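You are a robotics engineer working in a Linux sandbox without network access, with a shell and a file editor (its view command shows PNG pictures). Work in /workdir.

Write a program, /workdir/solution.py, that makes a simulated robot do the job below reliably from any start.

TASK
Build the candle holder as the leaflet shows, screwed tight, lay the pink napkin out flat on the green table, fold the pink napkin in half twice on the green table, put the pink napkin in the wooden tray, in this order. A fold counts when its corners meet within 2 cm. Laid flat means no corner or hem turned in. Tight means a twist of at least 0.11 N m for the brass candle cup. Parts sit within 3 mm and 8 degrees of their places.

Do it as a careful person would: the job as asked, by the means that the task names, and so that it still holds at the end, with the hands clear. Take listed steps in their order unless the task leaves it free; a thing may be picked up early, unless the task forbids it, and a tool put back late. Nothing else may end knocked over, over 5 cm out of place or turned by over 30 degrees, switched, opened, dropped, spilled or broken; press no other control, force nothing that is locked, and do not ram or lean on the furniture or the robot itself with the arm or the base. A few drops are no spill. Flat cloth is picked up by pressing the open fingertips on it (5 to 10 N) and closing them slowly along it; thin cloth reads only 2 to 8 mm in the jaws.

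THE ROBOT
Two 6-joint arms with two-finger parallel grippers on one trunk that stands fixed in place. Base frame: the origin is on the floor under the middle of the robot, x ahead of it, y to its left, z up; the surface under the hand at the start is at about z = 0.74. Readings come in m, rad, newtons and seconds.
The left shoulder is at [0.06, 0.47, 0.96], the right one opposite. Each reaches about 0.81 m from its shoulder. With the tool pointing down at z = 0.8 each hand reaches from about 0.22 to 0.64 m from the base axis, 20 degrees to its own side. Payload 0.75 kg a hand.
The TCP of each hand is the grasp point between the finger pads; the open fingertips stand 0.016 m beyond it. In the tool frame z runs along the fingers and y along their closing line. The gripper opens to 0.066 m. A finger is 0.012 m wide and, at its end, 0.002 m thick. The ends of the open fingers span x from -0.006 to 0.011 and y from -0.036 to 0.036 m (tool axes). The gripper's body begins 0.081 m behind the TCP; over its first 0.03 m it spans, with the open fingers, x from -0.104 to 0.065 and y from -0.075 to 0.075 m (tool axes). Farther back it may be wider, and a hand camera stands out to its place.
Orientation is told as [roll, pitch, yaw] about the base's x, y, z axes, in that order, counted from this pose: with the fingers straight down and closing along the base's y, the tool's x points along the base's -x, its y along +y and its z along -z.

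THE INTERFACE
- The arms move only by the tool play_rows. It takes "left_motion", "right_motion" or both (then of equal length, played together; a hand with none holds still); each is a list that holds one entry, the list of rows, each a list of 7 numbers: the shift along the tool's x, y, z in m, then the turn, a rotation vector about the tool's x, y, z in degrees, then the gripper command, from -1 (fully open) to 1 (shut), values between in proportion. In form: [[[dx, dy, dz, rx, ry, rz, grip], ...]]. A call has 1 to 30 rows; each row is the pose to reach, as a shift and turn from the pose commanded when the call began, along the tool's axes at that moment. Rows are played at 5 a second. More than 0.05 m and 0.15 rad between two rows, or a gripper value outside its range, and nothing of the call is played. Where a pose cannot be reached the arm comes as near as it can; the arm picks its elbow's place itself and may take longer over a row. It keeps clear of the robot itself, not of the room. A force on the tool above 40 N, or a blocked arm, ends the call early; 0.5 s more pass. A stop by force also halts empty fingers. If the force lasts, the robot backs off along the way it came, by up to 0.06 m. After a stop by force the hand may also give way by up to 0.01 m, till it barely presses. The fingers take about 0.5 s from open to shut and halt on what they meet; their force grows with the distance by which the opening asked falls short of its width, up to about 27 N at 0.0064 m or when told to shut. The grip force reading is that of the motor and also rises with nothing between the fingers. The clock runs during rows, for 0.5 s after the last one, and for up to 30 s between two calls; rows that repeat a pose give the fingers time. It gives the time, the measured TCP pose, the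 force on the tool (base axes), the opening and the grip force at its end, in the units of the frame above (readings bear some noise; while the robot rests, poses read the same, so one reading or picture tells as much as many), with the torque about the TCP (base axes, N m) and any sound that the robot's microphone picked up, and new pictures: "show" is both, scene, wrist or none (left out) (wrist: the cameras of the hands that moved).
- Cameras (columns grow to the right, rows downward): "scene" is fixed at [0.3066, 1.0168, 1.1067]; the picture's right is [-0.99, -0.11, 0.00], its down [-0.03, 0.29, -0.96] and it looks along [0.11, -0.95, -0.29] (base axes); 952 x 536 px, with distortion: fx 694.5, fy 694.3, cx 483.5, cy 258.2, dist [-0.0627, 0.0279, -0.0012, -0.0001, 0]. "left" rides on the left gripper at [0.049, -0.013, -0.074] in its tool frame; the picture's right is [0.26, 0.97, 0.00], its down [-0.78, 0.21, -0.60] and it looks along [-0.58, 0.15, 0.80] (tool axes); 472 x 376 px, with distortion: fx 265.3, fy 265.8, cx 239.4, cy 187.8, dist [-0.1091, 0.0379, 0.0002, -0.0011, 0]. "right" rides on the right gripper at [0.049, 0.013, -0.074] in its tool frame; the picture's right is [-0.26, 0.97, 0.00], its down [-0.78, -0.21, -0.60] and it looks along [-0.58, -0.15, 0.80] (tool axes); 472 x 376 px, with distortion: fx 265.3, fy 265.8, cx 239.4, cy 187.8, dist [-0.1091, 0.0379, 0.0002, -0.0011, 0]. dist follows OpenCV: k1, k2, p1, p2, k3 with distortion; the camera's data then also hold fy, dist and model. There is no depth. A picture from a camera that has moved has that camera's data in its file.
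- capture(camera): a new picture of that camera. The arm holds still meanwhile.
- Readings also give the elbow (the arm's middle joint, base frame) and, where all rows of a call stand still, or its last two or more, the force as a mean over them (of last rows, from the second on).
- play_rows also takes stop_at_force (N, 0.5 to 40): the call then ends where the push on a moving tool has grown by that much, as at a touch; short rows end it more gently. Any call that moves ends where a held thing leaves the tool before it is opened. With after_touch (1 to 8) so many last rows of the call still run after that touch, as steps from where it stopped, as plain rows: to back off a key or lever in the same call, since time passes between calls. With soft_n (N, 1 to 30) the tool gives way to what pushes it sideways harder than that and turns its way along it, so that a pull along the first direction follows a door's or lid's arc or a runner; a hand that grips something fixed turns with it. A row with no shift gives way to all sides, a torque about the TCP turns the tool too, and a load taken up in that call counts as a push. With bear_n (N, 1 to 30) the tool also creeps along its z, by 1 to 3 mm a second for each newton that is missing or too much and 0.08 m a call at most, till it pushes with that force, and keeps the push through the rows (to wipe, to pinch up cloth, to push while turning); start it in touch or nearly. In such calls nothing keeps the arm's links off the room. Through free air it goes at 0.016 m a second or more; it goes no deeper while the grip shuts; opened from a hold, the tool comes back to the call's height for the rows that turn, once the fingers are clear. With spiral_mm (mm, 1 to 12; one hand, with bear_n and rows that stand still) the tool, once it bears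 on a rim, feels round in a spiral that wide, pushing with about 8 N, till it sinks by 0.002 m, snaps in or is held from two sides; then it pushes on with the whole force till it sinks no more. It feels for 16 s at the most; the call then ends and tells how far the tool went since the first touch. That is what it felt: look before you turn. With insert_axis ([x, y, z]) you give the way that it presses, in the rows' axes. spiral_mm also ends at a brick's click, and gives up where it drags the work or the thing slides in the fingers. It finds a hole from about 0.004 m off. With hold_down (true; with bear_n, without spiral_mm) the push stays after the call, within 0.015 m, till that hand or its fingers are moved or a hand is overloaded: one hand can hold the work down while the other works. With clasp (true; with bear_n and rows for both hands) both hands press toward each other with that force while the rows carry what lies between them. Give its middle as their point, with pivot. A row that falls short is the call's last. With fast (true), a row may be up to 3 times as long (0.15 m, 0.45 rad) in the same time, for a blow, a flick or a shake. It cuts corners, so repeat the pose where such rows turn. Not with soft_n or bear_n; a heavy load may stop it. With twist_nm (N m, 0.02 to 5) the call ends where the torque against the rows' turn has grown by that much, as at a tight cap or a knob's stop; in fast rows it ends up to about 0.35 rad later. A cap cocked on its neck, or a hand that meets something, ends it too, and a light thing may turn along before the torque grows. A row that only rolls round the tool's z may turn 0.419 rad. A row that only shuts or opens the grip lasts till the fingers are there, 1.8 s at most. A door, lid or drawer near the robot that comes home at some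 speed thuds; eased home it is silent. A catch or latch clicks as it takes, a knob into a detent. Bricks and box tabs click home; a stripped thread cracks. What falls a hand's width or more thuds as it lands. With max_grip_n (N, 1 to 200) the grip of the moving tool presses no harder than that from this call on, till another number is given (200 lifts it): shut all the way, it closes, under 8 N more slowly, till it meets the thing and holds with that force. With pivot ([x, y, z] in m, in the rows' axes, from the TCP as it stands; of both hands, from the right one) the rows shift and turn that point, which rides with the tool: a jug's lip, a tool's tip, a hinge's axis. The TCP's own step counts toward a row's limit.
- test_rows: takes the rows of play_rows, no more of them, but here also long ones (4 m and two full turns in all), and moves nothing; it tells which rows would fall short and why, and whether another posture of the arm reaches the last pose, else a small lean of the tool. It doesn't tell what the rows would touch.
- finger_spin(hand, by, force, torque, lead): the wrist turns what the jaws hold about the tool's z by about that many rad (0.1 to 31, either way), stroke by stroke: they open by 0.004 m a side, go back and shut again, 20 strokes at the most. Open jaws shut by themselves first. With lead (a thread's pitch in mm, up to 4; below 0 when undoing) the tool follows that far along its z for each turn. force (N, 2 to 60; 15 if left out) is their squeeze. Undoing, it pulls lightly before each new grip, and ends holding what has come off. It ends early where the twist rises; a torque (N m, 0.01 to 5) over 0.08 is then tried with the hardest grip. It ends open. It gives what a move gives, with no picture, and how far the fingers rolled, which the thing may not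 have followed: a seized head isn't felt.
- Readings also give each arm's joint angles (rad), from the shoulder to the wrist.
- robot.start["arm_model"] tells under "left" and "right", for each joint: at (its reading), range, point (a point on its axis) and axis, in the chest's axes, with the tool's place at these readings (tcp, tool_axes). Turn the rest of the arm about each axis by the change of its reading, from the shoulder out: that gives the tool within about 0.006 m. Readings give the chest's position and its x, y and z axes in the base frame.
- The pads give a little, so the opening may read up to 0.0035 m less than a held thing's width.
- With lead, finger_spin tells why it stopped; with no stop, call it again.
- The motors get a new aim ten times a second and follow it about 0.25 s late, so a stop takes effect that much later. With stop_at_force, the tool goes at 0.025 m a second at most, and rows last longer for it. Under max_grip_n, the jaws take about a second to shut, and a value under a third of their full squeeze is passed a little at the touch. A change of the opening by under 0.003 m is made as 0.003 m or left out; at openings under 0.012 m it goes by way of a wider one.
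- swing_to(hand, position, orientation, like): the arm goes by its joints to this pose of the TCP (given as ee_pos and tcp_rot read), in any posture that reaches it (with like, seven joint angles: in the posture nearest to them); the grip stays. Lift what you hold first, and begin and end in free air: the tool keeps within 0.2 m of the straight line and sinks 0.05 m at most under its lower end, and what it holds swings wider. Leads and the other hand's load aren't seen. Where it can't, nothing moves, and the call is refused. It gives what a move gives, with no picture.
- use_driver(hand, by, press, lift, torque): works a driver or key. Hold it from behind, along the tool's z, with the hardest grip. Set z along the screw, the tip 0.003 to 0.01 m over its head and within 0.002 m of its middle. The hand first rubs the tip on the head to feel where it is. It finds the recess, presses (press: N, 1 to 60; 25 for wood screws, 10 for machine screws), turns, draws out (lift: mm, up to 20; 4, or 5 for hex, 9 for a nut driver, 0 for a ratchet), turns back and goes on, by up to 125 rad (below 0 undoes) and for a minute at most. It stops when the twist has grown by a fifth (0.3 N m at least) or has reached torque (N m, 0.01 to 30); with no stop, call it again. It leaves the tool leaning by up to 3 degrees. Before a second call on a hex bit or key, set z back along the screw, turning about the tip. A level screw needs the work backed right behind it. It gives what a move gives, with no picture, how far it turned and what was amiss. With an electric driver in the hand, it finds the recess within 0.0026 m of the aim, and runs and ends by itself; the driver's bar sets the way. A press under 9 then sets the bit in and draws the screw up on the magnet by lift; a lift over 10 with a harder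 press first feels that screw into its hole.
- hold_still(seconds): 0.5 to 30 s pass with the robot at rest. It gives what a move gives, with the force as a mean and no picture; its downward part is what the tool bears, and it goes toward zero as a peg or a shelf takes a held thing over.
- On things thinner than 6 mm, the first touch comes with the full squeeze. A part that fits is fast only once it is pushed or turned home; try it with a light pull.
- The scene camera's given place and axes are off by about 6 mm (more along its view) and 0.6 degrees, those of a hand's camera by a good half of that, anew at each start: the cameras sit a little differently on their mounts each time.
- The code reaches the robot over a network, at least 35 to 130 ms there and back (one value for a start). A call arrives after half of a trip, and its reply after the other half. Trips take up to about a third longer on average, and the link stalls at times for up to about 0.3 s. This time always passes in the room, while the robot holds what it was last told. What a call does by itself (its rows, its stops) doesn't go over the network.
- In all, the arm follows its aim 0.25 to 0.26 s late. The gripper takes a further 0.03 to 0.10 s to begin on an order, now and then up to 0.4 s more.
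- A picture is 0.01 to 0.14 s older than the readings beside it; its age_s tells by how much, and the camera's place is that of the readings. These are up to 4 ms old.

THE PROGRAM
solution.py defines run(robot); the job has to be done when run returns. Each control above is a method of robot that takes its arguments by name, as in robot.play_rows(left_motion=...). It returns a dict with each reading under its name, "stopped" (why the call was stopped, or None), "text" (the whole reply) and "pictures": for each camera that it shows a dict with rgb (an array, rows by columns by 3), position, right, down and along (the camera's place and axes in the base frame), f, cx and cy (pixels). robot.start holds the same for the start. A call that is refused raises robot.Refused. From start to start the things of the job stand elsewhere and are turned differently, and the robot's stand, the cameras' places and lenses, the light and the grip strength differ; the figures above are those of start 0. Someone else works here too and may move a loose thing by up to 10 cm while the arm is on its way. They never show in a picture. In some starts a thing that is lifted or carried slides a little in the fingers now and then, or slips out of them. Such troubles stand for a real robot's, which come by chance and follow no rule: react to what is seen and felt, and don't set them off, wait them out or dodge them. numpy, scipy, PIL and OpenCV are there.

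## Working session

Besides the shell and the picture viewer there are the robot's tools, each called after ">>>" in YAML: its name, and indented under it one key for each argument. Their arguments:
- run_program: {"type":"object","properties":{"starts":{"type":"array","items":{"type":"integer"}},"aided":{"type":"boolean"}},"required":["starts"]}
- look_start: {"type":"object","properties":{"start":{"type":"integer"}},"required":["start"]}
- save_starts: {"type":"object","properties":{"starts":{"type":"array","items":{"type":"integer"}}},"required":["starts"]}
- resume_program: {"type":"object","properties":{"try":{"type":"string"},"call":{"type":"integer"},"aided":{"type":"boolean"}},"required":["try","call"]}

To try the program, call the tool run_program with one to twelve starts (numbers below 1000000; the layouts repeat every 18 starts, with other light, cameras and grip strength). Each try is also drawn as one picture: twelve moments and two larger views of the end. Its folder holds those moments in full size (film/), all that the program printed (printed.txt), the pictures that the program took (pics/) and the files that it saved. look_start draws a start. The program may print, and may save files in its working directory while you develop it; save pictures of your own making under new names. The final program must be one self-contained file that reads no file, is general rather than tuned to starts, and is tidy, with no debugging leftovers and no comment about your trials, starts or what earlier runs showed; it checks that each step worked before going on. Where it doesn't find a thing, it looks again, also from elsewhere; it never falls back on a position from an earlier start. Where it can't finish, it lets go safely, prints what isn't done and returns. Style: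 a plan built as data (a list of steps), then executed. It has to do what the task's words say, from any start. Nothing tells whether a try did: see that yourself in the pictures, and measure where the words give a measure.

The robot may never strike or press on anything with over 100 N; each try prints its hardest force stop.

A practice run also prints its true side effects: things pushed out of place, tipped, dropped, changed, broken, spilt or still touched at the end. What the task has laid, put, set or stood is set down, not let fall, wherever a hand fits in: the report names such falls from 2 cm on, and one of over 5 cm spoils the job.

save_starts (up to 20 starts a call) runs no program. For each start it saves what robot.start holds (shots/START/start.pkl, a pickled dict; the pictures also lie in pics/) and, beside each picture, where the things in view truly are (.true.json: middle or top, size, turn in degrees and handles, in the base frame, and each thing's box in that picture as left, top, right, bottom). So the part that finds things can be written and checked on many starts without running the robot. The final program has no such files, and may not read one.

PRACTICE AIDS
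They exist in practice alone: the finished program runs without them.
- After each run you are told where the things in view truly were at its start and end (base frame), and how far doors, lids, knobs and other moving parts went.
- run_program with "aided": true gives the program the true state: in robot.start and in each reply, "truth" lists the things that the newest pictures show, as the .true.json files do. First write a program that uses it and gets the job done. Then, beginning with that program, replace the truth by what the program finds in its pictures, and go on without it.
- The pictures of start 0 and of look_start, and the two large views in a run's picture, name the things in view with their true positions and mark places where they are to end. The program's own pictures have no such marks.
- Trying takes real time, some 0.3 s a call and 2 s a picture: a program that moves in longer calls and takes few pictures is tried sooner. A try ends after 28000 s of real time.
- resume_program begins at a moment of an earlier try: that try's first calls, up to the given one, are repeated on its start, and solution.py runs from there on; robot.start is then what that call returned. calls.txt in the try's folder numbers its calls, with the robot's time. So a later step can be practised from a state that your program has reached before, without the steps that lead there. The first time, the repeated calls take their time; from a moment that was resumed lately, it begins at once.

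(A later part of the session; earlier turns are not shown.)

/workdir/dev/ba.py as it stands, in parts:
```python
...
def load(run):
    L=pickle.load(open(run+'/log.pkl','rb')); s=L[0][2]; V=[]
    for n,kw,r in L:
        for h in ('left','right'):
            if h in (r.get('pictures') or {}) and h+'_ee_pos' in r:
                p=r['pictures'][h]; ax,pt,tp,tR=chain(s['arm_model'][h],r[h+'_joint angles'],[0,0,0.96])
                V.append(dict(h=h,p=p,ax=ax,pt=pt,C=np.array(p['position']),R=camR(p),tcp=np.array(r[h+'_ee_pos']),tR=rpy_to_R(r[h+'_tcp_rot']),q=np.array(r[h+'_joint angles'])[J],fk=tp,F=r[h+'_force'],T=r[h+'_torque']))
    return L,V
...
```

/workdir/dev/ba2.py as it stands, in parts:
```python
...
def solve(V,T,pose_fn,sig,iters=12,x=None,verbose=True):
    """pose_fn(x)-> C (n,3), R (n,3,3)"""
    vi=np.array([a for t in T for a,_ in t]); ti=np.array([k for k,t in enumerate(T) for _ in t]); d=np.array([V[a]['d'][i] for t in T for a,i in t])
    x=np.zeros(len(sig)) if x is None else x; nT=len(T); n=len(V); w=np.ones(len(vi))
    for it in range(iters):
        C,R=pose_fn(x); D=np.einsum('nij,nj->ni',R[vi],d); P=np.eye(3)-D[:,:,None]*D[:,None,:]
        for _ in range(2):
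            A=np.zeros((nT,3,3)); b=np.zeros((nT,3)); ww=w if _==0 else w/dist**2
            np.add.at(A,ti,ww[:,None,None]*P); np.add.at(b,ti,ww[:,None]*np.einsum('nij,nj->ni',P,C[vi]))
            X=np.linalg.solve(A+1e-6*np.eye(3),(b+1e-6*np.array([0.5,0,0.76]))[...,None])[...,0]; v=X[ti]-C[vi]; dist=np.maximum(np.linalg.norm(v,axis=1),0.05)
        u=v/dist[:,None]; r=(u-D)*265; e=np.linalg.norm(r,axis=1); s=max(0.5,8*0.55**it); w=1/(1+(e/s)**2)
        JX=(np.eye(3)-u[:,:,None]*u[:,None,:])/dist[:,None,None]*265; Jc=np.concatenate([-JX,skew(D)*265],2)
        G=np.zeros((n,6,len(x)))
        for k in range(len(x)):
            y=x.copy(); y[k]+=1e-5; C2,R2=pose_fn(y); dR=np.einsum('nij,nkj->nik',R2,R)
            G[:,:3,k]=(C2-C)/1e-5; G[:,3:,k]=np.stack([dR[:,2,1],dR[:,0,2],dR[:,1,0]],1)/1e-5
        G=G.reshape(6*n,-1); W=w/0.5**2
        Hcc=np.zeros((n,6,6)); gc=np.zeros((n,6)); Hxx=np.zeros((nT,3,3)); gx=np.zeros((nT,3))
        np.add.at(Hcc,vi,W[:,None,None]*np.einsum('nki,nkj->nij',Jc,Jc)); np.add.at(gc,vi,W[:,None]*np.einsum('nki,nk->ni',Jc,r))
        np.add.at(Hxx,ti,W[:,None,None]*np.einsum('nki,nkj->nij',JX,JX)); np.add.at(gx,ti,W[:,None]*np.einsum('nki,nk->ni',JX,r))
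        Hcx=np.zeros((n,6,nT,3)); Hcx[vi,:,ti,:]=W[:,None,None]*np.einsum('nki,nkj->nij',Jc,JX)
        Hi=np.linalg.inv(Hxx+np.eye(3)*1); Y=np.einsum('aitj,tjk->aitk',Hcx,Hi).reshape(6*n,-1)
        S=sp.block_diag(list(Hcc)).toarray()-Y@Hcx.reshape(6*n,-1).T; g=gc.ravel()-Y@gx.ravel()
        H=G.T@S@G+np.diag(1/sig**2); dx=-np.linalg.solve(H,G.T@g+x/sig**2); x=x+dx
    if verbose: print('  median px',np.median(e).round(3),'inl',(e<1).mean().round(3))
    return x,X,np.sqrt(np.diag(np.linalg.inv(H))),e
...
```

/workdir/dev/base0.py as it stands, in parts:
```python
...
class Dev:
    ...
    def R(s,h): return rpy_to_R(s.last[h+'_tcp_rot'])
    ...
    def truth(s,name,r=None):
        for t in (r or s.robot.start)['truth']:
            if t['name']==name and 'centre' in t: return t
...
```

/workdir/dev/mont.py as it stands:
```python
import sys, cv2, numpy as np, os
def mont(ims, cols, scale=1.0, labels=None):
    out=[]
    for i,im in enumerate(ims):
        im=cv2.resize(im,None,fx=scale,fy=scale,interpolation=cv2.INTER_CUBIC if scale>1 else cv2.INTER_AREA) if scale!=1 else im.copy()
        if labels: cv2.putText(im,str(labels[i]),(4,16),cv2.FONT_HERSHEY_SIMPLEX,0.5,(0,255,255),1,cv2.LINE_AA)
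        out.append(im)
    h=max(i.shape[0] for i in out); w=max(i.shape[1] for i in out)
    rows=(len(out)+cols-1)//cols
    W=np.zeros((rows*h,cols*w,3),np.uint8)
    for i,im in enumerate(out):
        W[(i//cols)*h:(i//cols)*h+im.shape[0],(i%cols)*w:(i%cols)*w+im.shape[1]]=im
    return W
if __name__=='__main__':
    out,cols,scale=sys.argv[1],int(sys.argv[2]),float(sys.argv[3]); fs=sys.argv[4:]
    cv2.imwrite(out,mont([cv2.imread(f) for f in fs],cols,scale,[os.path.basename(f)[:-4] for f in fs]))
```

```bash
mkdir -p /workdir/src && cd /workdir/src && cat > 10_geometry.py <<'EOF'
import math

import cv2
import numpy as np

TABLE_Z = 0.74          # height of the table top
TIP = 0.016             # the fingertips stand this far beyond the TCP
OPENING = 0.066         # widest gap of the fingers
DOWN = np.diag([-1.0, 1.0, -1.0])
UP = np.array([0.0, 0.0, 1.0])


class Failed(Exception):
    """A step could not be done."""


# --------------------------------------------------------------------------------------------
# Geometry
# --------------------------------------------------------------------------------------------

def norm(v):
    return float(np.linalg.norm(v))


def unit(v):
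    return np.asarray(v, float) / max(norm(v), 1e-12)


def turn(vector):
    """Rotation matrix of a rotation vector."""
    return cv2.Rodrigues(np.array(vector, float))[0]


def turn_of(matrix):
    """Rotation vector of a rotation matrix."""
    skew = np.array([matrix[2, 1] - matrix[1, 2], matrix[0, 2] - matrix[2, 0], matrix[1, 0] - matrix[0, 1]]) / 2
    cosine = (np.trace(matrix) - 1) / 2
    if cosine < -0.99:
        return cv2.Rodrigues(np.array(matrix))[0].ravel()
    return unit(skew) * math.atan2(norm(skew), cosine)


def wrap(angle):
    return (angle + math.pi) % (2 * math.pi) - math.pi


def heading(v):
    return math.atan2(v[1], v[0])


def toward(angle):
    return np.array([math.cos(angle), math.sin(angle)])


def across(v):
    """The plane vector turned a quarter turn to the left."""
    return np.array([-v[1], v[0]])


def at(xy, height=0.0):
    """The point at this height over the table."""
    return np.array([xy[0], xy[1], TABLE_Z + height])


def attitude(yaw, lean=0.0):
    """Tool orientation: fingers down, closing across the heading yaw, their tips leaning out along it."""
    return turn(UP * yaw) @ turn([0, -lean, 0]) @ DOWN


def yaw_of(rot):
    return heading(rot[:2, 1]) - math.pi / 2


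def between(a, b, share):
    """The pose a share of the way from pose a to pose b."""
    return a[0] + share * (b[0] - a[0]), turn(share * turn_of(b[1] @ a[1].T)) @ a[1]


EOF
cat > 20_robot.py <<'EOF'
# --------------------------------------------------------------------------------------------
# Arms and cameras
# --------------------------------------------------------------------------------------------

class Arm:
    """One arm: its kinematics, the errors of its readings, and its last state."""

    JOINTS = [0, 1, 3, 4, 5, 6]
    HAND = 0.2          # from the wrist to the TCP
    REACH = 0.588       # from the shoulder to the wrist, a little short of a stretched elbow
    SAG = 0.021         # the tool pitches this far below its command under its own weight

    def __init__(self, name, start):
        model = start["arm_model"][name]
        self.name = name
        self.side = 1 if name == "left" else -1
        self.base = np.array(start["chest position"])
        self.axes = np.array([unit(model["axis"][j]) for j in self.JOINTS])
        self.points = np.array(model["point"])[self.JOINTS]
        self.zero = np.array(model["at"])[self.JOINTS]
        self.limits = np.array(model["range"])[self.JOINTS]
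        self.tcp = np.array(model["tcp"])
        left, _, right = np.linalg.svd(np.array(model["tool_axes"]).T)
        self.tool = left @ right
        self.shoulder = self.base + self.points[1]
        self.offsets = np.zeros(6)      # true joint angles less their readings
        self.mount = np.zeros(6)        # shift and turn of the camera on its mount, in tool axes
        self.read(start)
        self.grip = grip_for(self.width)
        self.resync()

    def chain(self, q):
        """Joint axes, points on them, and the tool's position and orientation at these angles."""
        rot, pos, axes, points = np.eye(3), self.base, [], []
        for axis, point, angle in zip(self.axes, self.points, q - self.zero):
            axes.append(rot @ axis)
            points.append(rot @ point + pos)
            rot = rot @ turn(axis * angle)
            pos = points[-1] - rot @ point
        return np.array(axes), np.array(points), rot @ self.tcp + pos, rot @ self.tool

    def solve(self, pos, rot, q):
        """Joint angles near q that put the tool at this pose, or as near to it as they get."""
        for _ in range(40):
            axes, points, now_pos, now_rot = self.chain(q)
            miss = np.r_[pos - now_pos, turn_of(rot @ now_rot.T)]
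            if np.abs(miss).max() < 2e-6:
                break
            jacobian = np.c_[np.cross(axes, now_pos - points), axes].T
            step = np.linalg.solve(jacobian.T @ jacobian + 1e-5 * np.eye(6), jacobian.T @ miss)
            q = q + step * min(1.0, 0.3 / max(np.abs(step).max(), 1e-9))
            q[2] = max(q[2], self.limits[2, 0] + 0.1)
        return q

    def read(self, reply):
        roll, pitch, yaw = reply[self.name + "_tcp_rot"]
        rot = turn([0, 0, yaw]) @ turn([0, pitch, 0]) @ turn([roll, 0, 0]) @ DOWN
        self.reading = (np.array(reply[self.name + "_ee_pos"]), rot)
        self.q = self.solve(*self.reading, np.array(reply[self.name + "_joint angles"])[self.JOINTS])
        self.width = reply[self.name + "_width"]
        self.force = np.array(reply.get(self.name + "_mean force", reply[self.name + "_force"]))
        self.torque = np.array(reply[self.name + "_torque"])

    def resync(self):
        """Reckon the commanded orientation, along whose axes rows are told, from the reading."""
        self.commanded = turn(-self.SAG * self.chain(self.q)[0][1]) @ self.reading[1]

    @property
    def pose(self):
        """Where the tool truly is."""
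        return self.chain(self.q + self.offsets)[2:]

    @property
    def pos(self):
        return self.pose[0]

    @property
    def rot(self):
        return self.pose[1]

    def stretch(self, pos, rot):
        return norm(pos - self.HAND * rot[:, 2] - self.shoulder)

    def reaches(self, pos, rot):
        """Whether the pose is in reach, with the wrist rolled no more than it can be."""
        roll = wrap(yaw_of(rot) - self.bearing(pos - self.HAND * rot[:, 2]))
        return 0.2 < self.stretch(pos, rot) < self.REACH and abs(roll) < 2.7

    def bearing(self, xy):
        return heading(np.asarray(xy)[:2] - self.shoulder[:2])

    def leaning(self, tip, yaw, most=0.8):
        """The most upright pose that puts the fingertips at tip with this yaw, or None."""
        for lean in np.arange(0, most + 0.001, 0.025):
            rot = attitude(yaw, lean)
            if self.reaches(tip - TIP * rot[:, 2], rot):
                return tip - TIP * rot[:, 2], rot
        return None

    def rows(self, poses, grips):
        """The rows that lead from the present state through these true poses."""
        q, rows = self.q + self.offsets, []
        for pose, grip in zip(poses, grips):
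            q = self.solve(*pose, q)
            pos, rot = self.chain(q - self.offsets)[2:]
            shift = self.commanded.T @ (pos - self.reading[0])
            swing = self.commanded.T @ turn_of(rot @ self.reading[1].T)
            rows.append([*shift, *np.degrees(swing), grip])
        return rows


def grip_for(width):
    """The gripper command for this gap."""
    return float(np.clip(1 - 2 * width / OPENING, -1, 1))


class View:
    """A picture with its camera. The place of a hand's camera follows that arm's calibration."""

    def __init__(self, picture, arm=None):
        self.rgb = np.ascontiguousarray(picture["rgb"])
        self.size = np.array(self.rgb.shape[1::-1])
        self.matrix = np.array([[picture["f"], 0, picture["cx"]],
                                [0, picture.get("fy", picture["f"]), picture["cy"]], [0, 0, 1.0]])
        self.dist = np.array(picture.get("dist", np.zeros(5)), float)
        left, _, right = np.linalg.svd(np.stack([picture[k] for k in ("right", "down", "along")], 1))
        self.told = (np.array(picture["position"], float), left @ right)
        self.arm = arm
        if arm:
            self.joints = arm.chain(arm.q)
            self.width = arm.width
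        self.place()

    def placed(self, offsets, mount):
        """The camera's pose, given these errors of the joints and of its mount."""
        axes, points, _, tool = self.joints
        pos, rot = self.told[0] + tool @ mount[:3], turn(tool @ mount[3:]) @ self.told[1]
        for j in range(5, -1, -1):
            swing = turn(axes[j] * offsets[j])
            pos, rot = points[j] + swing @ (pos - points[j]), swing @ rot
        return pos, rot

    def place(self):
        self.pos, self.rot = self.placed(self.arm.offsets, self.arm.mount) if self.arm else self.told

    def project(self, points):
        """Pixels of base-frame points; far outside the picture for what the camera cannot see."""
        local = (np.asarray(points, float) - self.pos) @ self.rot
        flat = local[..., :2] / np.maximum(local[..., 2:], 1e-6)
        x, y = flat[..., 0], flat[..., 1]
        r2 = np.minimum(x * x + y * y, 4.0)
        k1, k2, p1, p2, k3 = self.dist
        gain = 1 + r2 * (k1 + r2 * (k2 + r2 * k3))
        u = x * gain + 2 * p1 * x * y + p2 * (r2 + 2 * x * x)
        v = y * gain + p1 * (r2 + 2 * y * y) + 2 * p2 * x * y
        pixels = np.stack([u, v], -1) * np.diag(self.matrix)[:2] + self.matrix[:2, 2]
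        return np.where(r2[..., None] < 4.0, pixels, -1e4)

    def local_rays(self, pixels):
        pixels = np.asarray(pixels, float)
        flat = cv2.undistortPoints(pixels.reshape(-1, 1, 2), self.matrix, self.dist)[:, 0]
        rays = np.c_[flat, np.ones(len(flat))]
        return (rays / np.linalg.norm(rays, axis=1, keepdims=True)).reshape(*pixels.shape[:-1], 3)

    def rays(self, pixels):
        return self.local_rays(pixels) @ self.rot.T

    def ground(self, pixels, height=0.0):
        """Where the rays of these pixels meet the level at this height over the table."""
        rays = self.rays(pixels)
        return self.pos + rays * ((TABLE_Z + height - self.pos[2]) / np.minimum(rays[..., 2:], -1e-3))

    def sample(self, image, points):
        """Values of an image of this view at the pixels of a 2-D array of points."""
        pixels = self.project(points).astype(np.float32)
        return cv2.remap(image, pixels[..., 0], pixels[..., 1], cv2.INTER_LINEAR)


class Body:
    """The robot's two arms, moved in true base-frame poses."""

    def __init__(self, robot):
        self.robot = robot
        self.left, self.right = self.arms = [Arm(name, robot.start) for name in ("left", "right")]
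        self.reply = robot.start

    def take(self, reply):
        self.reply = reply
        for arm in self.arms:
            arm.read(reply)
        return reply

    def view(self, arm=None):
        """A new picture from an arm's camera, or from the scene camera."""
        name = arm.name if arm else "scene"
        return View(self.robot.capture(camera=name)["pictures"][name], arm)

    def play(self, rows, **options):
        """Play rows, given for each arm; tells why the call was stopped, or None."""
        motions = {arm.name + "_motion": [np.array(own, float).tolist()] for arm, own in rows.items()}
        stopped = self.take(self.robot.play_rows(**motions, **options))["stopped"]
        for arm, own in rows.items():
            swing = np.radians(own[-1][3:6])
            arm.grip = own[-1][6]
            arm.commanded = arm.commanded @ turn(swing)
            if stopped and norm(swing) > 0.02:
                arm.resync()
        return stopped

    def move(self, paths, speed=0.2, grip=None, rest=0, **options):
        """Move arms together along straight legs through their lists of poses, equal in number."""
        poses = {arm: [] for arm in paths}
        last = {arm: arm.pose for arm in paths}
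        for leg in zip(*paths.values()):
            goal = dict(zip(paths, leg))
            count = max(max(norm(goal[arm][0] - last[arm][0]) * 5 / speed,
                            norm(turn_of(goal[arm][1] @ last[arm][1].T)) / 0.13) for arm in paths)
            count = max(1, math.ceil(count))
            for arm in paths:
                poses[arm] += [between(last[arm], goal[arm], (k + 1) / count) for k in range(count)]
            last = goal
        for arm in paths:
            poses[arm] += [poses[arm][-1]] * rest
        total = len(next(iter(poses.values())))
        size = math.ceil(total / math.ceil(total / 30))
        for first in range(0, total, size):
            rows = {arm: arm.rows(own[first:first + size], [arm.grip if grip is None else grip] * size)
                    for arm, own in poses.items()}
            stopped = self.play(rows, **options)
            if stopped:
                return stopped
        return None

    def go(self, arm, *path, **options):
        return self.move({arm: path}, **options)

    def still(self, arms, grips, **options):
        """Rows that only work the fingers."""
        return self.play({arm: [[0, 0, 0, 0, 0, 0, grip] for grip in grips] for arm in arms}, **options)

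    def settle(self, goals, within=0.001, tries=4):
        """Bring arms to their poses against the friction of their joints."""
        for _ in range(tries):
            off = {arm: [pose] for arm, pose in goals.items()
                   if norm(pose[0] - arm.pos) > within or norm(turn_of(pose[1] @ arm.rot.T)) > 12 * within}
            if not off:
                return True
            self.move(off, speed=0.1)
        return False


EOF
cat > 30_calibration.py <<'EOF'
# --------------------------------------------------------------------------------------------
# Calibration: the errors of the joint readings and camera mounts, from views of the room
# --------------------------------------------------------------------------------------------

def finger_mask(view, margin=0):
    """The pixels that the open fingers may cover, whichever way the camera sits on its mount."""
    outlines = [[(0, 122), (162, 104), (162, 146), (45, 376), (0, 376)],
                [(312, 144), (472, 216), (472, 376), (328, 376), (296, 172)]]
    mask = np.zeros(view.rgb.shape[:2], np.uint8)
    for outline in outlines:
        cv2.fillPoly(mask, [np.array(outline)], 1)
    if view.arm.side < 0:
        mask = np.roll(mask[:, ::-1], 7, 1)
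        mask[:, :7] = mask[:, 7:8]
    return cv2.dilate(mask, np.ones((2 * margin + 1,) * 2, np.uint8)) > 0


def find_features(view):
    """Rays (camera axes) and descriptors of the distinct spots in a view."""
    grey = cv2.resize(cv2.cvtColor(view.rgb, cv2.COLOR_RGB2GRAY), None, fx=2, fy=2, interpolation=cv2.INTER_CUBIC)
    free = cv2.resize((~finger_mask(view, 4)).astype(np.uint8), None, fx=2, fy=2)
    spots, looks = cv2.SIFT_create(contrastThreshold=0.015).detectAndCompute(grey, free)
    keep = [k for k, spot in enumerate(spots) if spot.size > 3.5]
    if len(keep) < 10:
        return np.zeros((0, 3)), np.zeros((0, 128), np.float32)
    pixels = (np.array([spots[k].pt for k in keep]) + 0.25) / 2 - 0.5
    return view.local_rays(pixels), np.sqrt(looks[keep] / looks[keep].sum(1, keepdims=True))


def match_features(view_a, found_a, view_b, found_b):
    """Index pairs of features that look alike and can be the same spot on or over the table."""
    if min(len(found_a[0]), len(found_b[0])) < 10:
        return []
    alike = found_a[1] @ found_b[1].T
    a, b = np.arange(len(alike)), alike.argmax(1)
    gaps = np.sqrt(np.maximum(2 - 2 * np.partition(alike, -2, axis=1)[:, -2:], 0))
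    keep = (alike.argmax(0)[b] == a) & (gaps[:, 1] < 0.78 * gaps[:, 0])
    a, b = a[keep], b[keep]
    rays_a, rays_b = found_a[0][a] @ view_a.rot.T, found_b[0][b] @ view_b.rot.T
    keep = np.zeros(len(a), bool)
    for z in TABLE_Z + np.arange(-0.01, 0.26, 0.02):
        far_a, far_b = (z - view_a.pos[2]) / rays_a[:, 2], (z - view_b.pos[2]) / rays_b[:, 2]
        apart = view_a.pos + far_a[:, None] * rays_a - view_b.pos - far_b[:, None] * rays_b
        keep |= (far_a > 0) & (far_b > 0) & (far_a < 0.8) & (np.linalg.norm(apart, axis=1) < 0.04 + 0.06 * far_a)
    a, b = a[keep], b[keep]
    if len(a) < 10:
        return []
    flat_a, flat_b = (found[0][k, :2] / found[0][k, 2:] for found, k in ((found_a, a), (found_b, b)))
    agree = cv2.findEssentialMat(flat_a, flat_b, np.eye(3), cv2.RANSAC, 0.999, 0.003)[1]
    if agree is None or agree.sum() < 10:
        return []
    return list(zip(a[agree[:, 0] > 0], b[agree[:, 0] > 0]))


def find_tracks(views):
    """Spots seen in three views or more, each as a list of (view number, ray in camera axes)."""
    found = [find_features(view) for view in views]
    parent = {}

    def root(node):
        while parent.setdefault(node, node) != node:
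            node = parent[node]
        return node

    for i in range(len(views)):
        for j in range(i):
            for a, b in match_features(views[i], found[i], views[j], found[j]):
                parent[root((i, a))] = root((j, b))
    groups = {}
    for node in list(parent):
        groups.setdefault(root(node), []).append(node)
    return [[(i, found[i][0][k]) for i, k in group] for group in groups.values()
            if len({i for i, _ in group}) == len(group) >= 3]


def cross_matrices(v):
    return np.cross(np.eye(3), v[:, None, :])


def adjust(views, tracks, arms, mounts, mount_spread=0.003):
    """Bundle adjustment of the arms' joint offsets and camera mounts.

    Each view may also lie a little off by itself, for the play in the gears. Returns the
    spots, the share of sightings that fit, and how unsure each arm's worst offset still is.
    """
    count = len(views)
    seen_in = np.array([i for track in tracks for i, _ in track])
    spot_of = np.array([k for k, track in enumerate(tracks) for _ in track])
    rays = np.array([ray for track in tracks for _, ray in track])
    focal = views[0].matrix[0, 0]
    own = [slice(12 * arms.index(view.arm), 12 * arms.index(view.arm) + 12) for view in views]
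    play = [slice(12 * len(arms) + 6 * i, 12 * len(arms) + 6 * i + 6) for i in range(count)]
    spread = np.r_[np.tile([0.04, 0.012, 0.012, 0.06, 0.04, 0.05] + [mount_spread] * 3 + [0.004] * 3, len(arms)),
                   np.tile([0.0005] * 3 + [0.0018] * 3, count)]
    expected = np.r_[np.concatenate([np.r_[np.zeros(6), mounts[arm]] for arm in arms]), np.zeros(6 * count)]
    x, weight = expected.copy(), np.ones(len(rays))

    def summed(values, index, size):
        total = np.zeros((size, *values.shape[1:]))
        np.add.at(total, index, values)
        return total

    for step in range(14):
        places, turns, slope = np.zeros((count, 3)), np.zeros((count, 3, 3)), np.zeros((count, 6, len(x)))
        for i, view in enumerate(views):
            pos, rot = view.placed(*x[own[i]].reshape(2, 6))
            axes, points, _, tool = view.joints
            places[i], turns[i] = pos + x[play[i]][:3], turn(x[play[i]][3:]) @ rot
            slope[i, :, own[i]] = np.c_[np.c_[np.cross(axes, pos - points), axes].T, np.kron(np.eye(2), tool)]
            slope[i, :, play[i]] = np.eye(6)
        slope = slope.reshape(6 * count, -1)
        sight = np.einsum("nij,nj->ni", turns[seen_in], rays)
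        sideways = np.eye(3) - sight[:, :, None] * sight[:, None, :]
        far = np.ones(len(rays))
        for _ in range(2):
            scaled = sideways * (weight / far ** 2)[:, None, None]
            pull = summed(np.einsum("nij,nj->ni", scaled, places[seen_in]), spot_of, len(tracks))
            spots = np.linalg.solve(summed(scaled, spot_of, len(tracks)) + 1e-7 * np.eye(3), pull[..., None])[..., 0]
            line = spots[spot_of] - places[seen_in]
            far = np.maximum(np.linalg.norm(line, axis=1), 0.05)
        line = line / far[:, None]
        miss = (line - sight) * focal
        error = np.linalg.norm(miss, axis=1)
        weight = 1 / (1 + (error / max(0.5, 8 * 0.6 ** step)) ** 2)
        by_spot = (np.eye(3) - line[:, :, None] * line[:, None, :]) * (focal / far)[:, None, None]
        by_view = np.concatenate([-by_spot, cross_matrices(sight) * focal], 2)
        trust = 4 * weight[:, None, None]
        view_t, spot_t = trust * by_view.transpose(0, 2, 1), trust * by_spot.transpose(0, 2, 1)
        link = np.zeros((count, 6, len(tracks), 3))
        link[seen_in, :, spot_of, :] = view_t @ by_spot
        give = np.linalg.inv(summed(spot_t @ by_spot, spot_of, len(tracks)) + np.eye(3))
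        passed = np.einsum("aitj,tjk->aitk", link, give).reshape(6 * count, -1)
        stiff = -passed @ link.reshape(6 * count, -1).T
        for i, block in enumerate(summed(view_t @ by_view, seen_in, count)):
            stiff[6 * i:6 * i + 6, 6 * i:6 * i + 6] += block
        push = (summed(view_t @ miss[..., None], seen_in, count).ravel()
                - passed @ summed(spot_t @ miss[..., None], spot_of, len(tracks)).ravel())
        stiff = slope.T @ stiff @ slope + np.diag(spread ** -2)
        x = x - np.linalg.solve(stiff, slope.T @ push + (x - expected) / spread ** 2)
    unsure = np.sqrt(np.diag(np.linalg.inv(stiff)))
    for k, arm in enumerate(arms):
        arm.offsets, arm.mount = x[12 * k:12 * k + 12].reshape(2, 6)
    for view in views:
        view.place()
    good = summed((error > 1.0).astype(float), spot_of, len(tracks)) == 0
    return spots[good], float((error < 1.0).mean()), [unsure[12 * k:12 * k + 6].max() for k in range(len(arms))]


EOF
cd /workdir/dev && cat > devtools.py <<'EOF'
# ---- development only ----
import pickle, time, os, sys
np.set_printoptions(precision=4, suppress=True, linewidth=170)
_LOG=open('dev.txt','w') if os.path.exists('.link') else sys.stdout
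def say(*a):
    print(*a,file=_LOG,flush=True)
class Recorder:
    def __init__(s,robot):
        s._r=robot; s.start=robot.start; s.Refused=robot.Refused; s.n=0; s.truth={}; s._t(robot.start)
        s.f=open('log.pkl','wb'); pickle.dump(('start',{},robot.start),s.f); s.t0=time.time(); s.time=robot.start.get('t',0)
    def _t(s,r):
        for t in r.get('truth') or []:
            if 'centre' in t: s.truth[t['name']]=t
    def __getattr__(s,name):
        def call(**kw):
            r=getattr(s._r,name)(**kw); s.n+=1; s._t(r); s.time=r.get('t',s.time)
            r2=dict(r)
            if r.get('pictures'):
                r2['pictures']={c:{**p,'rgb':cv2.imencode('.png',p['rgb'])[1]} for c,p in r['pictures'].items()}
            pickle.dump((name,kw,r2),s.f); s.f.flush()
            if name!='capture':
                hs=[h for h in('left','right') if h+'_motion' in kw or kw.get('hand')==h]
                say(f"  [{s.n}] t={s.time:.1f} rt={time.time()-s.t0:.0f} {name}",{k:v for k,v in kw.items() if 'motion' not in k} or '',*[f"{h[0]}:{len(kw.get(h+'_motion',[[]])[0])} {r[h+'_ee_pos']} F{r[h+'_force']} Tz{r[h+'_torque'][2]} w{r[h+'_width']}" for h in hs if h+'_ee_pos' in r],(r.get('stopped') or '')[:150],*[l for l in r['text'].split('\n') if ':' not in l[:32] and not l.startswith(('stopped','left joints','right joints'))],*[l for l in r['text'].split('\n') if l.startswith('sound')])
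            else: say(f"  [{s.n}] capture {kw['camera']}")
            return r
        return call
def read_log(path):
    out=[]
    with open(path+'/log.pkl','rb') as f:
        while True:
            try: x=pickle.load(f)
            except Exception: break
            if isinstance(x,list): return x
            for p in (x[2].get('pictures') or {}).values():
                if p['rgb'].ndim<3: p['rgb']=cv2.imdecode(p['rgb'],1)
            out.append(x)
    return out
class Replay:
    def __init__(s,start): s.start=start
def logged_views(path):
    L=read_log(path); body=Body(Replay(L[0][2])); V=[]
    for n,(name,kw,r) in enumerate(L):
        if 'left_ee_pos' in r: body.take(r)
        for c,p in (r.get('pictures') or {}).items():
            v=View(p,{'left':body.left,'right':body.right}.get(c)); v.n=n; v.cam=c; v.truth={t['name']:t for t in r.get('truth') or [] if 'centre' in t}; V.append(v)
    return L,body,V
EOF
cat > lib.py <<'EOF'
import glob
exec(''.join(open(f).read() for f in sorted(glob.glob('/workdir/src/*.py'))+['/workdir/dev/devtools.py']))
from mont import mont
def bgr(x): return np.ascontiguousarray(x[:,:,::-1])
EOF
cat > t1.py <<'EOF'
from lib import *
np.set_printoptions(precision=2)
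for s in (16,15,2,6):
    L,body,V=logged_views(f'../runs/003_start{s}'); V=[v for v in V if v.arm]
    print(body.left.commanded)
    t0=time.time(); T=find_tracks(V); t1=time.time(); sp,share,uns=adjust(V,T,body.arms,{a:np.zeros(6) for a in body.arms})
    print(s,len(T),share,np.degrees(uns),t1-t0,time.time()-t1)
    for a in body.arms: print(np.degrees(a.offsets),a.mount[:3]*1000,np.degrees(a.mount[3:]))
    pickle.dump([(a.offsets,a.mount) for a in body.arms],open(f'cal{s}.pkl','wb'))
ims=[]
for s in range(18):
    st=pickle.load(open(f'../shots/{s}/start.pkl','rb')); b=Body(Replay(st))
    ims.append([View(st['pictures'][a.name],a) for a in b.arms])
o=[]
for k in (0,1):
    m=np.min([i[k].rgb for i in ims],0)*2; mk=finger_mask(ims[0][k]); m[cv2.morphologyEx(mk.astype(np.uint8),cv2.MORPH_GRADIENT,np.ones((2,2)))>0]=(255,255,0); o.append(bgr(m))
cv2.imwrite('../v/a.png',mont(o,2))
EOF
python3 t1.py
```

```text
[[-1.  0. -0.]
 [ 0.  1.  0.]
 [ 0.  0. -1.]]
16 1024 0.879155882938483 [0.24 0.24] 12.845174312591553 0.8651254177093506
[ 0.67  0.18  0.53 -3.51  2.5   0.93] [1.53 1.94 2.76] [-0.11 -0.1  -0.01]
[ 1.04  0.44 -0.28 -1.44  1.06  0.66] [ 0.48  0.12 -1.25] [ 0.01 -0.33 -0.  ]
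[[-1.  0.  0.]
 [ 0.  1. -0.]
 [-0. -0. -1.]]
15 770 0.8951819579702717 [0.24 0.24] 11.6368088722229 0.43023085594177246
[-1.57 -0.08 -0.11  4.32  0.32 -2.65] [-2.84  0.68 -0.25] [-0.04 -0.37  0.02]
[ 0.8   0.29  0.15 -2.28 -0.86 -1.65] [-1.02 -0.95  0.62] [-0.25 -0.15 -0.  ]
[[-1.  0.  0.]
 [ 0.  1.  0.]
 [-0.  0. -1.]]
2 1026 0.9264481707317073 [0.24 0.24] 9.65650463104248 0.5811755657196045
[ 1.73  0.35 -0.21 -3.63 -0.46  1.21] [ 1.46 -1.4   1.39] [-0.11 -0.16  0.01]
[ 0.4   0.63 -0.81 -2.4   2.74 -3.84] [-2.34  0.49  0.74] [ 0.17  0.09 -0.03]
[[-1.  0. -0.]
 [ 0.  1. -0.]
 [ 0. -0. -1.]]
6 1134 0.9153382925965285 [0.24 0.24] 10.38737416267395 0.5241515636444092
[ 1.83  1.07 -0.64 -4.75  0.03 -0.18] [1.91 2.12 4.54] [-0.08 -0.39 -0.02]
[-1.    0.64 -0.33  1.97  1.45 -0.33] [ 0.04  5.31 -3.98] [ 0.21  0.18 -0.02]
```

View /workdir/v/a.png

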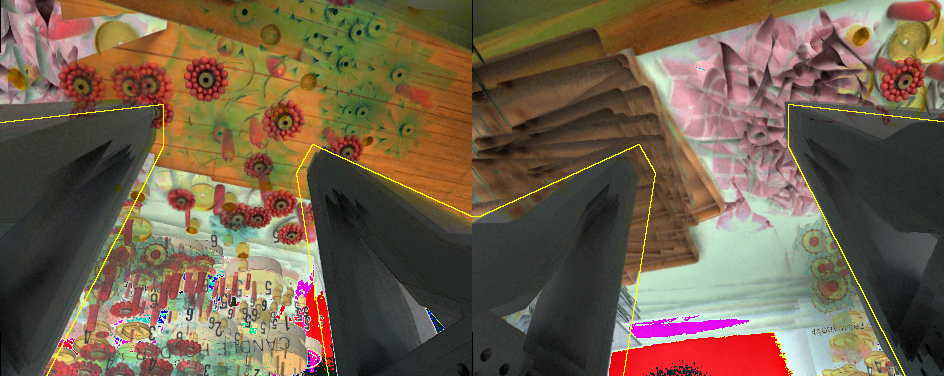

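```bash
cd /workdir/dev && cat > t2.py <<'EOF'
from lib import *
o=[]
for s in (16,15,6):
    L,body,V=logged_views(f'../runs/003_start{s}')
    for a,c in zip(body.arms,pickle.load(open(f'cal{s}.pkl','rb'))):
        a.offsets,a.mount=c
        vs=[v for v in V if v.arm is a]; v=vs[0]; im=np.percentile([x.rgb for x in vs],70,axis=0).astype(np.uint8)
        v.pos,v.rot=v.placed(np.zeros(6),a.mount); _,_,p,R=v.joints
        im=cv2.resize(im[90:200,130:350],None,fx=4,fy=4,interpolation=cv2.INTER_CUBIC)
        im=(255*(im/255.)**0.6).astype(np.uint8)
        for y in(-1,1):
            for x in (-0.006,0,0.006):
                for yy in (0.033,0.035):
                    u=(v.project(p+R@[x,y*yy,0.016])-[130,90]+0.5)*4; cv2.circle(im,(int(u[0]),int(u[1])),2,(255,255,0),-1)
        o.append(bgr(im))
cv2.imwrite('../v/a.png',mont(o,2))
EOF
python3 t2.py
```

```text
(no output)
```

View /workdir/v/a.png

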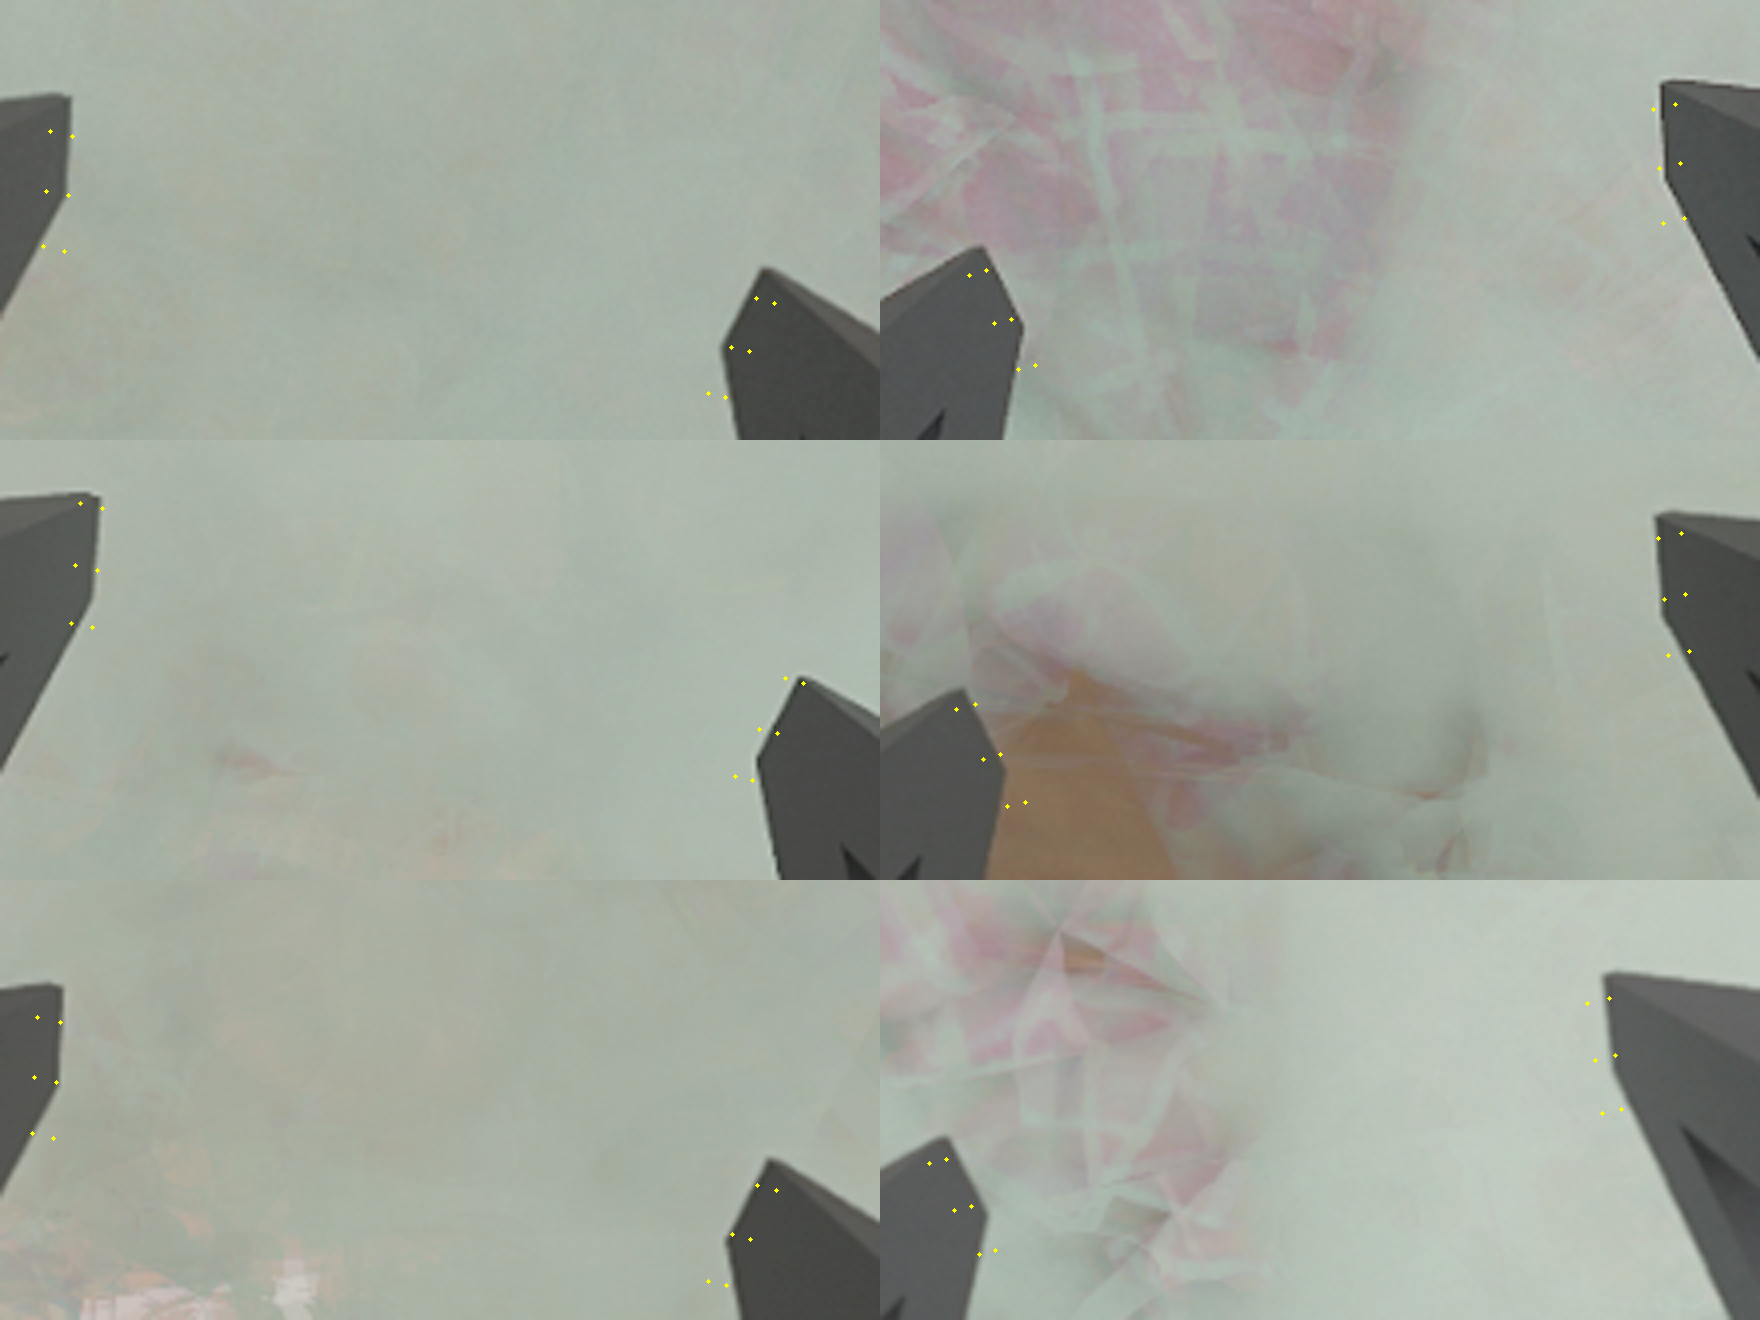

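```bash
cd /workdir/dev && cat > t3.py <<'EOF'
from lib import *
from scipy.optimize import least_squares
from scipy.ndimage import map_coordinates
items=[]
for s in range(18):
    st=pickle.load(open(f'../shots/{s}/start.pkl','rb')); b=Body(Replay(st))
    for a in b.arms:
        v=View(st['pictures'][a.name],a); items.append([v,v.rgb.max(2).astype(np.float32),None,s])
for s in (16,15,2,6):
    L,body,V=logged_views(f'../runs/003_start{s}')
    for a,c in zip(body.arms,pickle.load(open(f'cal{s}.pkl','rb'))):
        vs=[v for v in V if v.arm is a]; items.append([vs[0],np.percentile([x.rgb.max(2) for x in vs],75,axis=0).astype(np.float32),c[1],s])
def edges(g):
    # g: xa,xb,ya, back dir (dx,dy), inner dx
    xa,xb,ya,bx,by,ix=g
    return [([xa+bx,ya+by,0.016-0.012],[xa,ya,0.016]),([xa,0.033,0.016],[xb,0.033,0.016]),([xb,0.033,0.016],[xb+ix,0.033,0.016-0.02])]
def samples(v,g,m):
    _,_,p,R=v.joints; v.pos,v.rot=v.placed(np.zeros(6),np.r_[m,0,0,0]); U=[];N=[]
    for sg in(-1,1):
        for a,b in edges(g):
            t=np.linspace(0.2,0.8,9)[:,None]; P=(np.array(a)*(1-t)+np.array(b)*t)*[1,sg,1]
            u=v.project(p+P@R.T); d=unit(u[-1]-u[0]); U.append(u); N.append(np.tile(np.array([-d[1],d[0]])*sg,(9,1)))
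    return np.concatenate(U),np.concatenate(N)
def find(im,U,N,r):
    t=np.arange(-r,r+.01,0.25); P=U[:,None]+N[:,None]*t[:,None]
    f=lambda o: map_coordinates(im,[P[...,1]+N[:,None,1]*o,P[...,0]+N[:,None,0]*o],order=1)
    c=np.maximum(f(1)-f(-1),0); k=c.argmax(1); w=np.where(abs(t[None]-t[k][:,None])<=1.5,np.maximum(c-0.5*c.max(1,keepdims=True),0),0)
    return U+N*((w*t).sum(1)/(w.sum(1)+1e-9))[:,None]
g=np.array([0.0085,-0.001,0.034,0.004,0.008,-0.006]); M=np.zeros((len(items),3))
for i,(v,im,c,s) in enumerate(items):
    best=-1e9; lim=np.log(cv2.GaussianBlur(im,(0,0),1)+10)
    for mx in np.arange(-0.009,0.009,0.001):
        for my in np.arange(-0.009,0.009,0.001):
            U,N=samples(v,g,[mx,my,0]); f=lambda P: map_coordinates(lim,[P[:,1],P[:,0]],order=1)
            sc=(f(U+3*N)-f(U-3*N)).mean()
            if sc>best: best=sc; M[i]=[mx,my,0]
for r in (8,6,4,3,2):
    E=[find(im,*samples(v,g,m),r) for (v,im,c,s),m in zip(items,M)]
    def one(i,g,m):
        U,N=samples(items[i][0],g,m); return ((U-E[i])*N).sum(1)
    for rep in range(1):
        n=len(items); sp=np.zeros((54*n+3*n,6+3*n)); sp[:,:6]=1
        for i in range(n): sp[57*i:57*i+57,6+3*i:9+3*i]=1
        def res(x): 
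            return np.concatenate([np.r_[one(i,x[:6],x[6+3*i:9+3*i]),x[6+3*i:9+3*i]/0.003*0.3] for i in range(n)])
        o=least_squares(res,np.r_[g,M.ravel()],jac_sparsity=sp,x_scale=0.001,loss='soft_l1',f_scale=0.4,max_nfev=15); g=o.x[:6]; M=o.x[6:].reshape(-1,3)
    print(r,g*1000,np.median(abs(o.fun)))
print(M[:36].mean(0)*1000,M[:36].std(0)*1000)
for i in range(36,44):
    v,im,c,s=items[i]; j=2*s+(i%2); tip=np.array([0.003,0,0.016])-v.joints[3].T@(v.told[0]-v.joints[2])
    print(s,'comp',M[i]*1000,'single',M[j]*1000,'BA',(c[:3]+np.cross(c[3:],tip))*1000)
print(np.mean([o.fun[57*i:57*i+54]*1 for i in range(36,44,2)],0).reshape(6,9).round(2))
EOF
time python3 t3.py
```

```text
8 [ 8.4635 -0.5069 37.4137  2.7251  4.3331 -4.1656] 0.351788118323509
6 [ 7.8651 -1.1647 37.5157  2.8266  3.8454 -3.8782] 0.30822316265356003
4 [ 7.7561 -1.277  37.545   2.8739  3.6808 -3.8396] 0.31530395077165785
3 [ 7.8269 -1.3329 37.1885  2.8589  3.7279 -3.8413] 0.31319012962043324
2 [ 7.8365 -1.3966 37.016   2.9132  3.5769 -3.8195] 0.3026623390942733
[ 0.3157  0.4688 -0.1276] [2.4666 1.9879 2.9407]
16 comp [0.8907 2.747  1.5958] single [0.8852 2.7361 1.5992] BA [1.3823 2.1134 2.6576]
16 comp [ 0.118  -0.5803 -2.0306] single [ 0.1423 -0.5866 -1.9747] BA [-0.0488  0.1114 -1.5122]
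15 comp [-2.434   0.711   1.2651] single [-2.4198  0.7171  1.2667] BA [-3.435   0.7338 -0.5541]
15 comp [-0.9311 -0.4525  0.7093] single [-0.8279 -0.4761  0.7598] BA [-1.2595 -0.5555  0.5598]
2 comp [ 0.6222 -1.0408  0.5549] single [ 0.6168 -1.0372  0.5249] BA [ 1.2051 -1.2268  1.2432]
2 comp [-2.1277 -1.1254  0.6593] single [-2.0996 -1.1051  0.5951] BA [-2.2104  0.2575  0.7731]
6 comp [1.0502 2.446  3.6121] single [1.0617 2.4429 3.6215] BA [1.3001 2.2631 4.2089]
6 comp [ 0.3127  3.3792 -3.6701] single [ 0.2657  3.3721 -3.7291] BA [ 0.3251  4.9905 -3.8874]
[[ 0.16  0.2   0.21  0.14  0.09  0.16  0.2   0.15  0.11]
 [-0.37 -0.47 -0.46 -0.39 -0.39 -0.38 -0.36 -0.45 -0.49]
 [ 0.04  0.21  0.35  0.47  0.6   0.82  0.91  1.07  1.26]
 [ 0.04  0.07  0.   -0.01 -0.06 -0.08 -0.1  -0.09 -0.12]
 [ 0.19  0.17  0.12  0.12  0.12  0.11  0.11  0.14  0.14]
 [ 0.02  0.01 -0.07 -0.08 -0.16 -0.18 -0.22 -0.33 -0.27]]
real	0m24.073s
user	0m23.882s
sys	0m0.256s
```

```bash
cd /workdir/dev && sed -i 's/xa,xb,ya,bx,by,ix=g/xa,xb,ya,bx,by,ix,iy,yb=g/; s/\[xb+ix,0.033,0.016-0.02\]/[xb+ix,yb+iy,0.016-0.02]/; s/(\[xb,0.033,0.016\],\[xb+ix/([xb,yb,0.016],[xb+ix/; s/g=np.array(\[0.0085,-0.001,0.034,0.004,0.008,-0.006\])/g=np.array([0.0078,-0.0014,0.036,0.003,0.004,-0.0038,0.0,0.033])/; s/6+3\*n/8+3*n/; s/sp\[:,:6\]/sp[:,:8]/; s/6+3\*i:9+3\*i/8+3*i:11+3*i/g; s/x\[:6\]/x[:8]/g; s/o.x\[6:\]/o.x[8:]/; s/max_nfev=15/max_nfev=40/' t3.py && python3 t3.py
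```

```text
8 [ 7.438  -1.7586 38.401   3.0369  3.2706 -6.9392  1.8474 33.1788] 0.19230283172287388
6 [ 7.4673 -1.6777 38.2134  2.8137  3.9066 -7.0931  1.8817 33.1455] 0.17594926131561062
4 [ 7.5338 -1.6514 38.0314  2.8461  3.7753 -7.1206  1.9045 33.1379] 0.16649972079097153
3 [ 7.6465 -1.6043 37.6587  2.8954  3.6453 -7.1375  1.9162 33.1075] 0.16851190464816412
2 [ 7.7275 -1.5726 37.3546  2.8091  3.8713 -7.1776  1.9403 33.0732] 0.170543641347216
[0.2415 0.62   0.031 ] [2.6826 1.9687 3.2572]
16 comp [0.9127 2.6421 1.4894] single [0.904  2.6334 1.507 ] BA [1.3823 2.1134 2.6576]
16 comp [ 0.1746 -0.4391 -2.1238] single [ 0.1847 -0.4473 -2.0632] BA [-0.0488  0.1114 -1.5122]
15 comp [-2.4206  0.5479  1.1159] single [-2.4117  0.549   1.1391] BA [-3.435   0.7338 -0.5541]
15 comp [-0.9199 -0.3085  0.5679] single [-0.8248 -0.314   0.5816] BA [-1.2595 -0.5555  0.5598]
2 comp [ 0.6528 -1.1881  0.4782] single [ 0.6536 -1.1844  0.4498] BA [ 1.2051 -1.2268  1.2432]
2 comp [-2.1188 -0.9943  0.5508] single [-2.1084 -0.9954  0.551 ] BA [-2.2104  0.2575  0.7731]
6 comp [1.1044 2.3305 3.4802] single [1.1167 2.3241 3.4849] BA [1.3001 2.2631 4.2089]
6 comp [ 0.3218  3.558  -3.7969] single [ 0.2841  3.5717 -3.9328] BA [ 0.3251  4.9905 -3.8874]
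[[ 0.12  0.12  0.17  0.12  0.04  0.05  0.13  0.14  0.07]
 [ 0.06 -0.03  0.03  0.05  0.08  0.06  0.05 -0.03 -0.05]
 [ 0.03  0.05  0.    0.04 -0.   -0.05  0.02 -0.01 -0.04]
 [-0.    0.02 -0.01 -0.02 -0.04 -0.11 -0.09 -0.09 -0.09]
 [ 0.01  0.   -0.07 -0.06 -0.04 -0.03 -0.06 -0.03 -0.02]
 [ 0.03 -0.01  0.03 -0.02 -0.02  0.06  0.03  0.04  0.05]]
```

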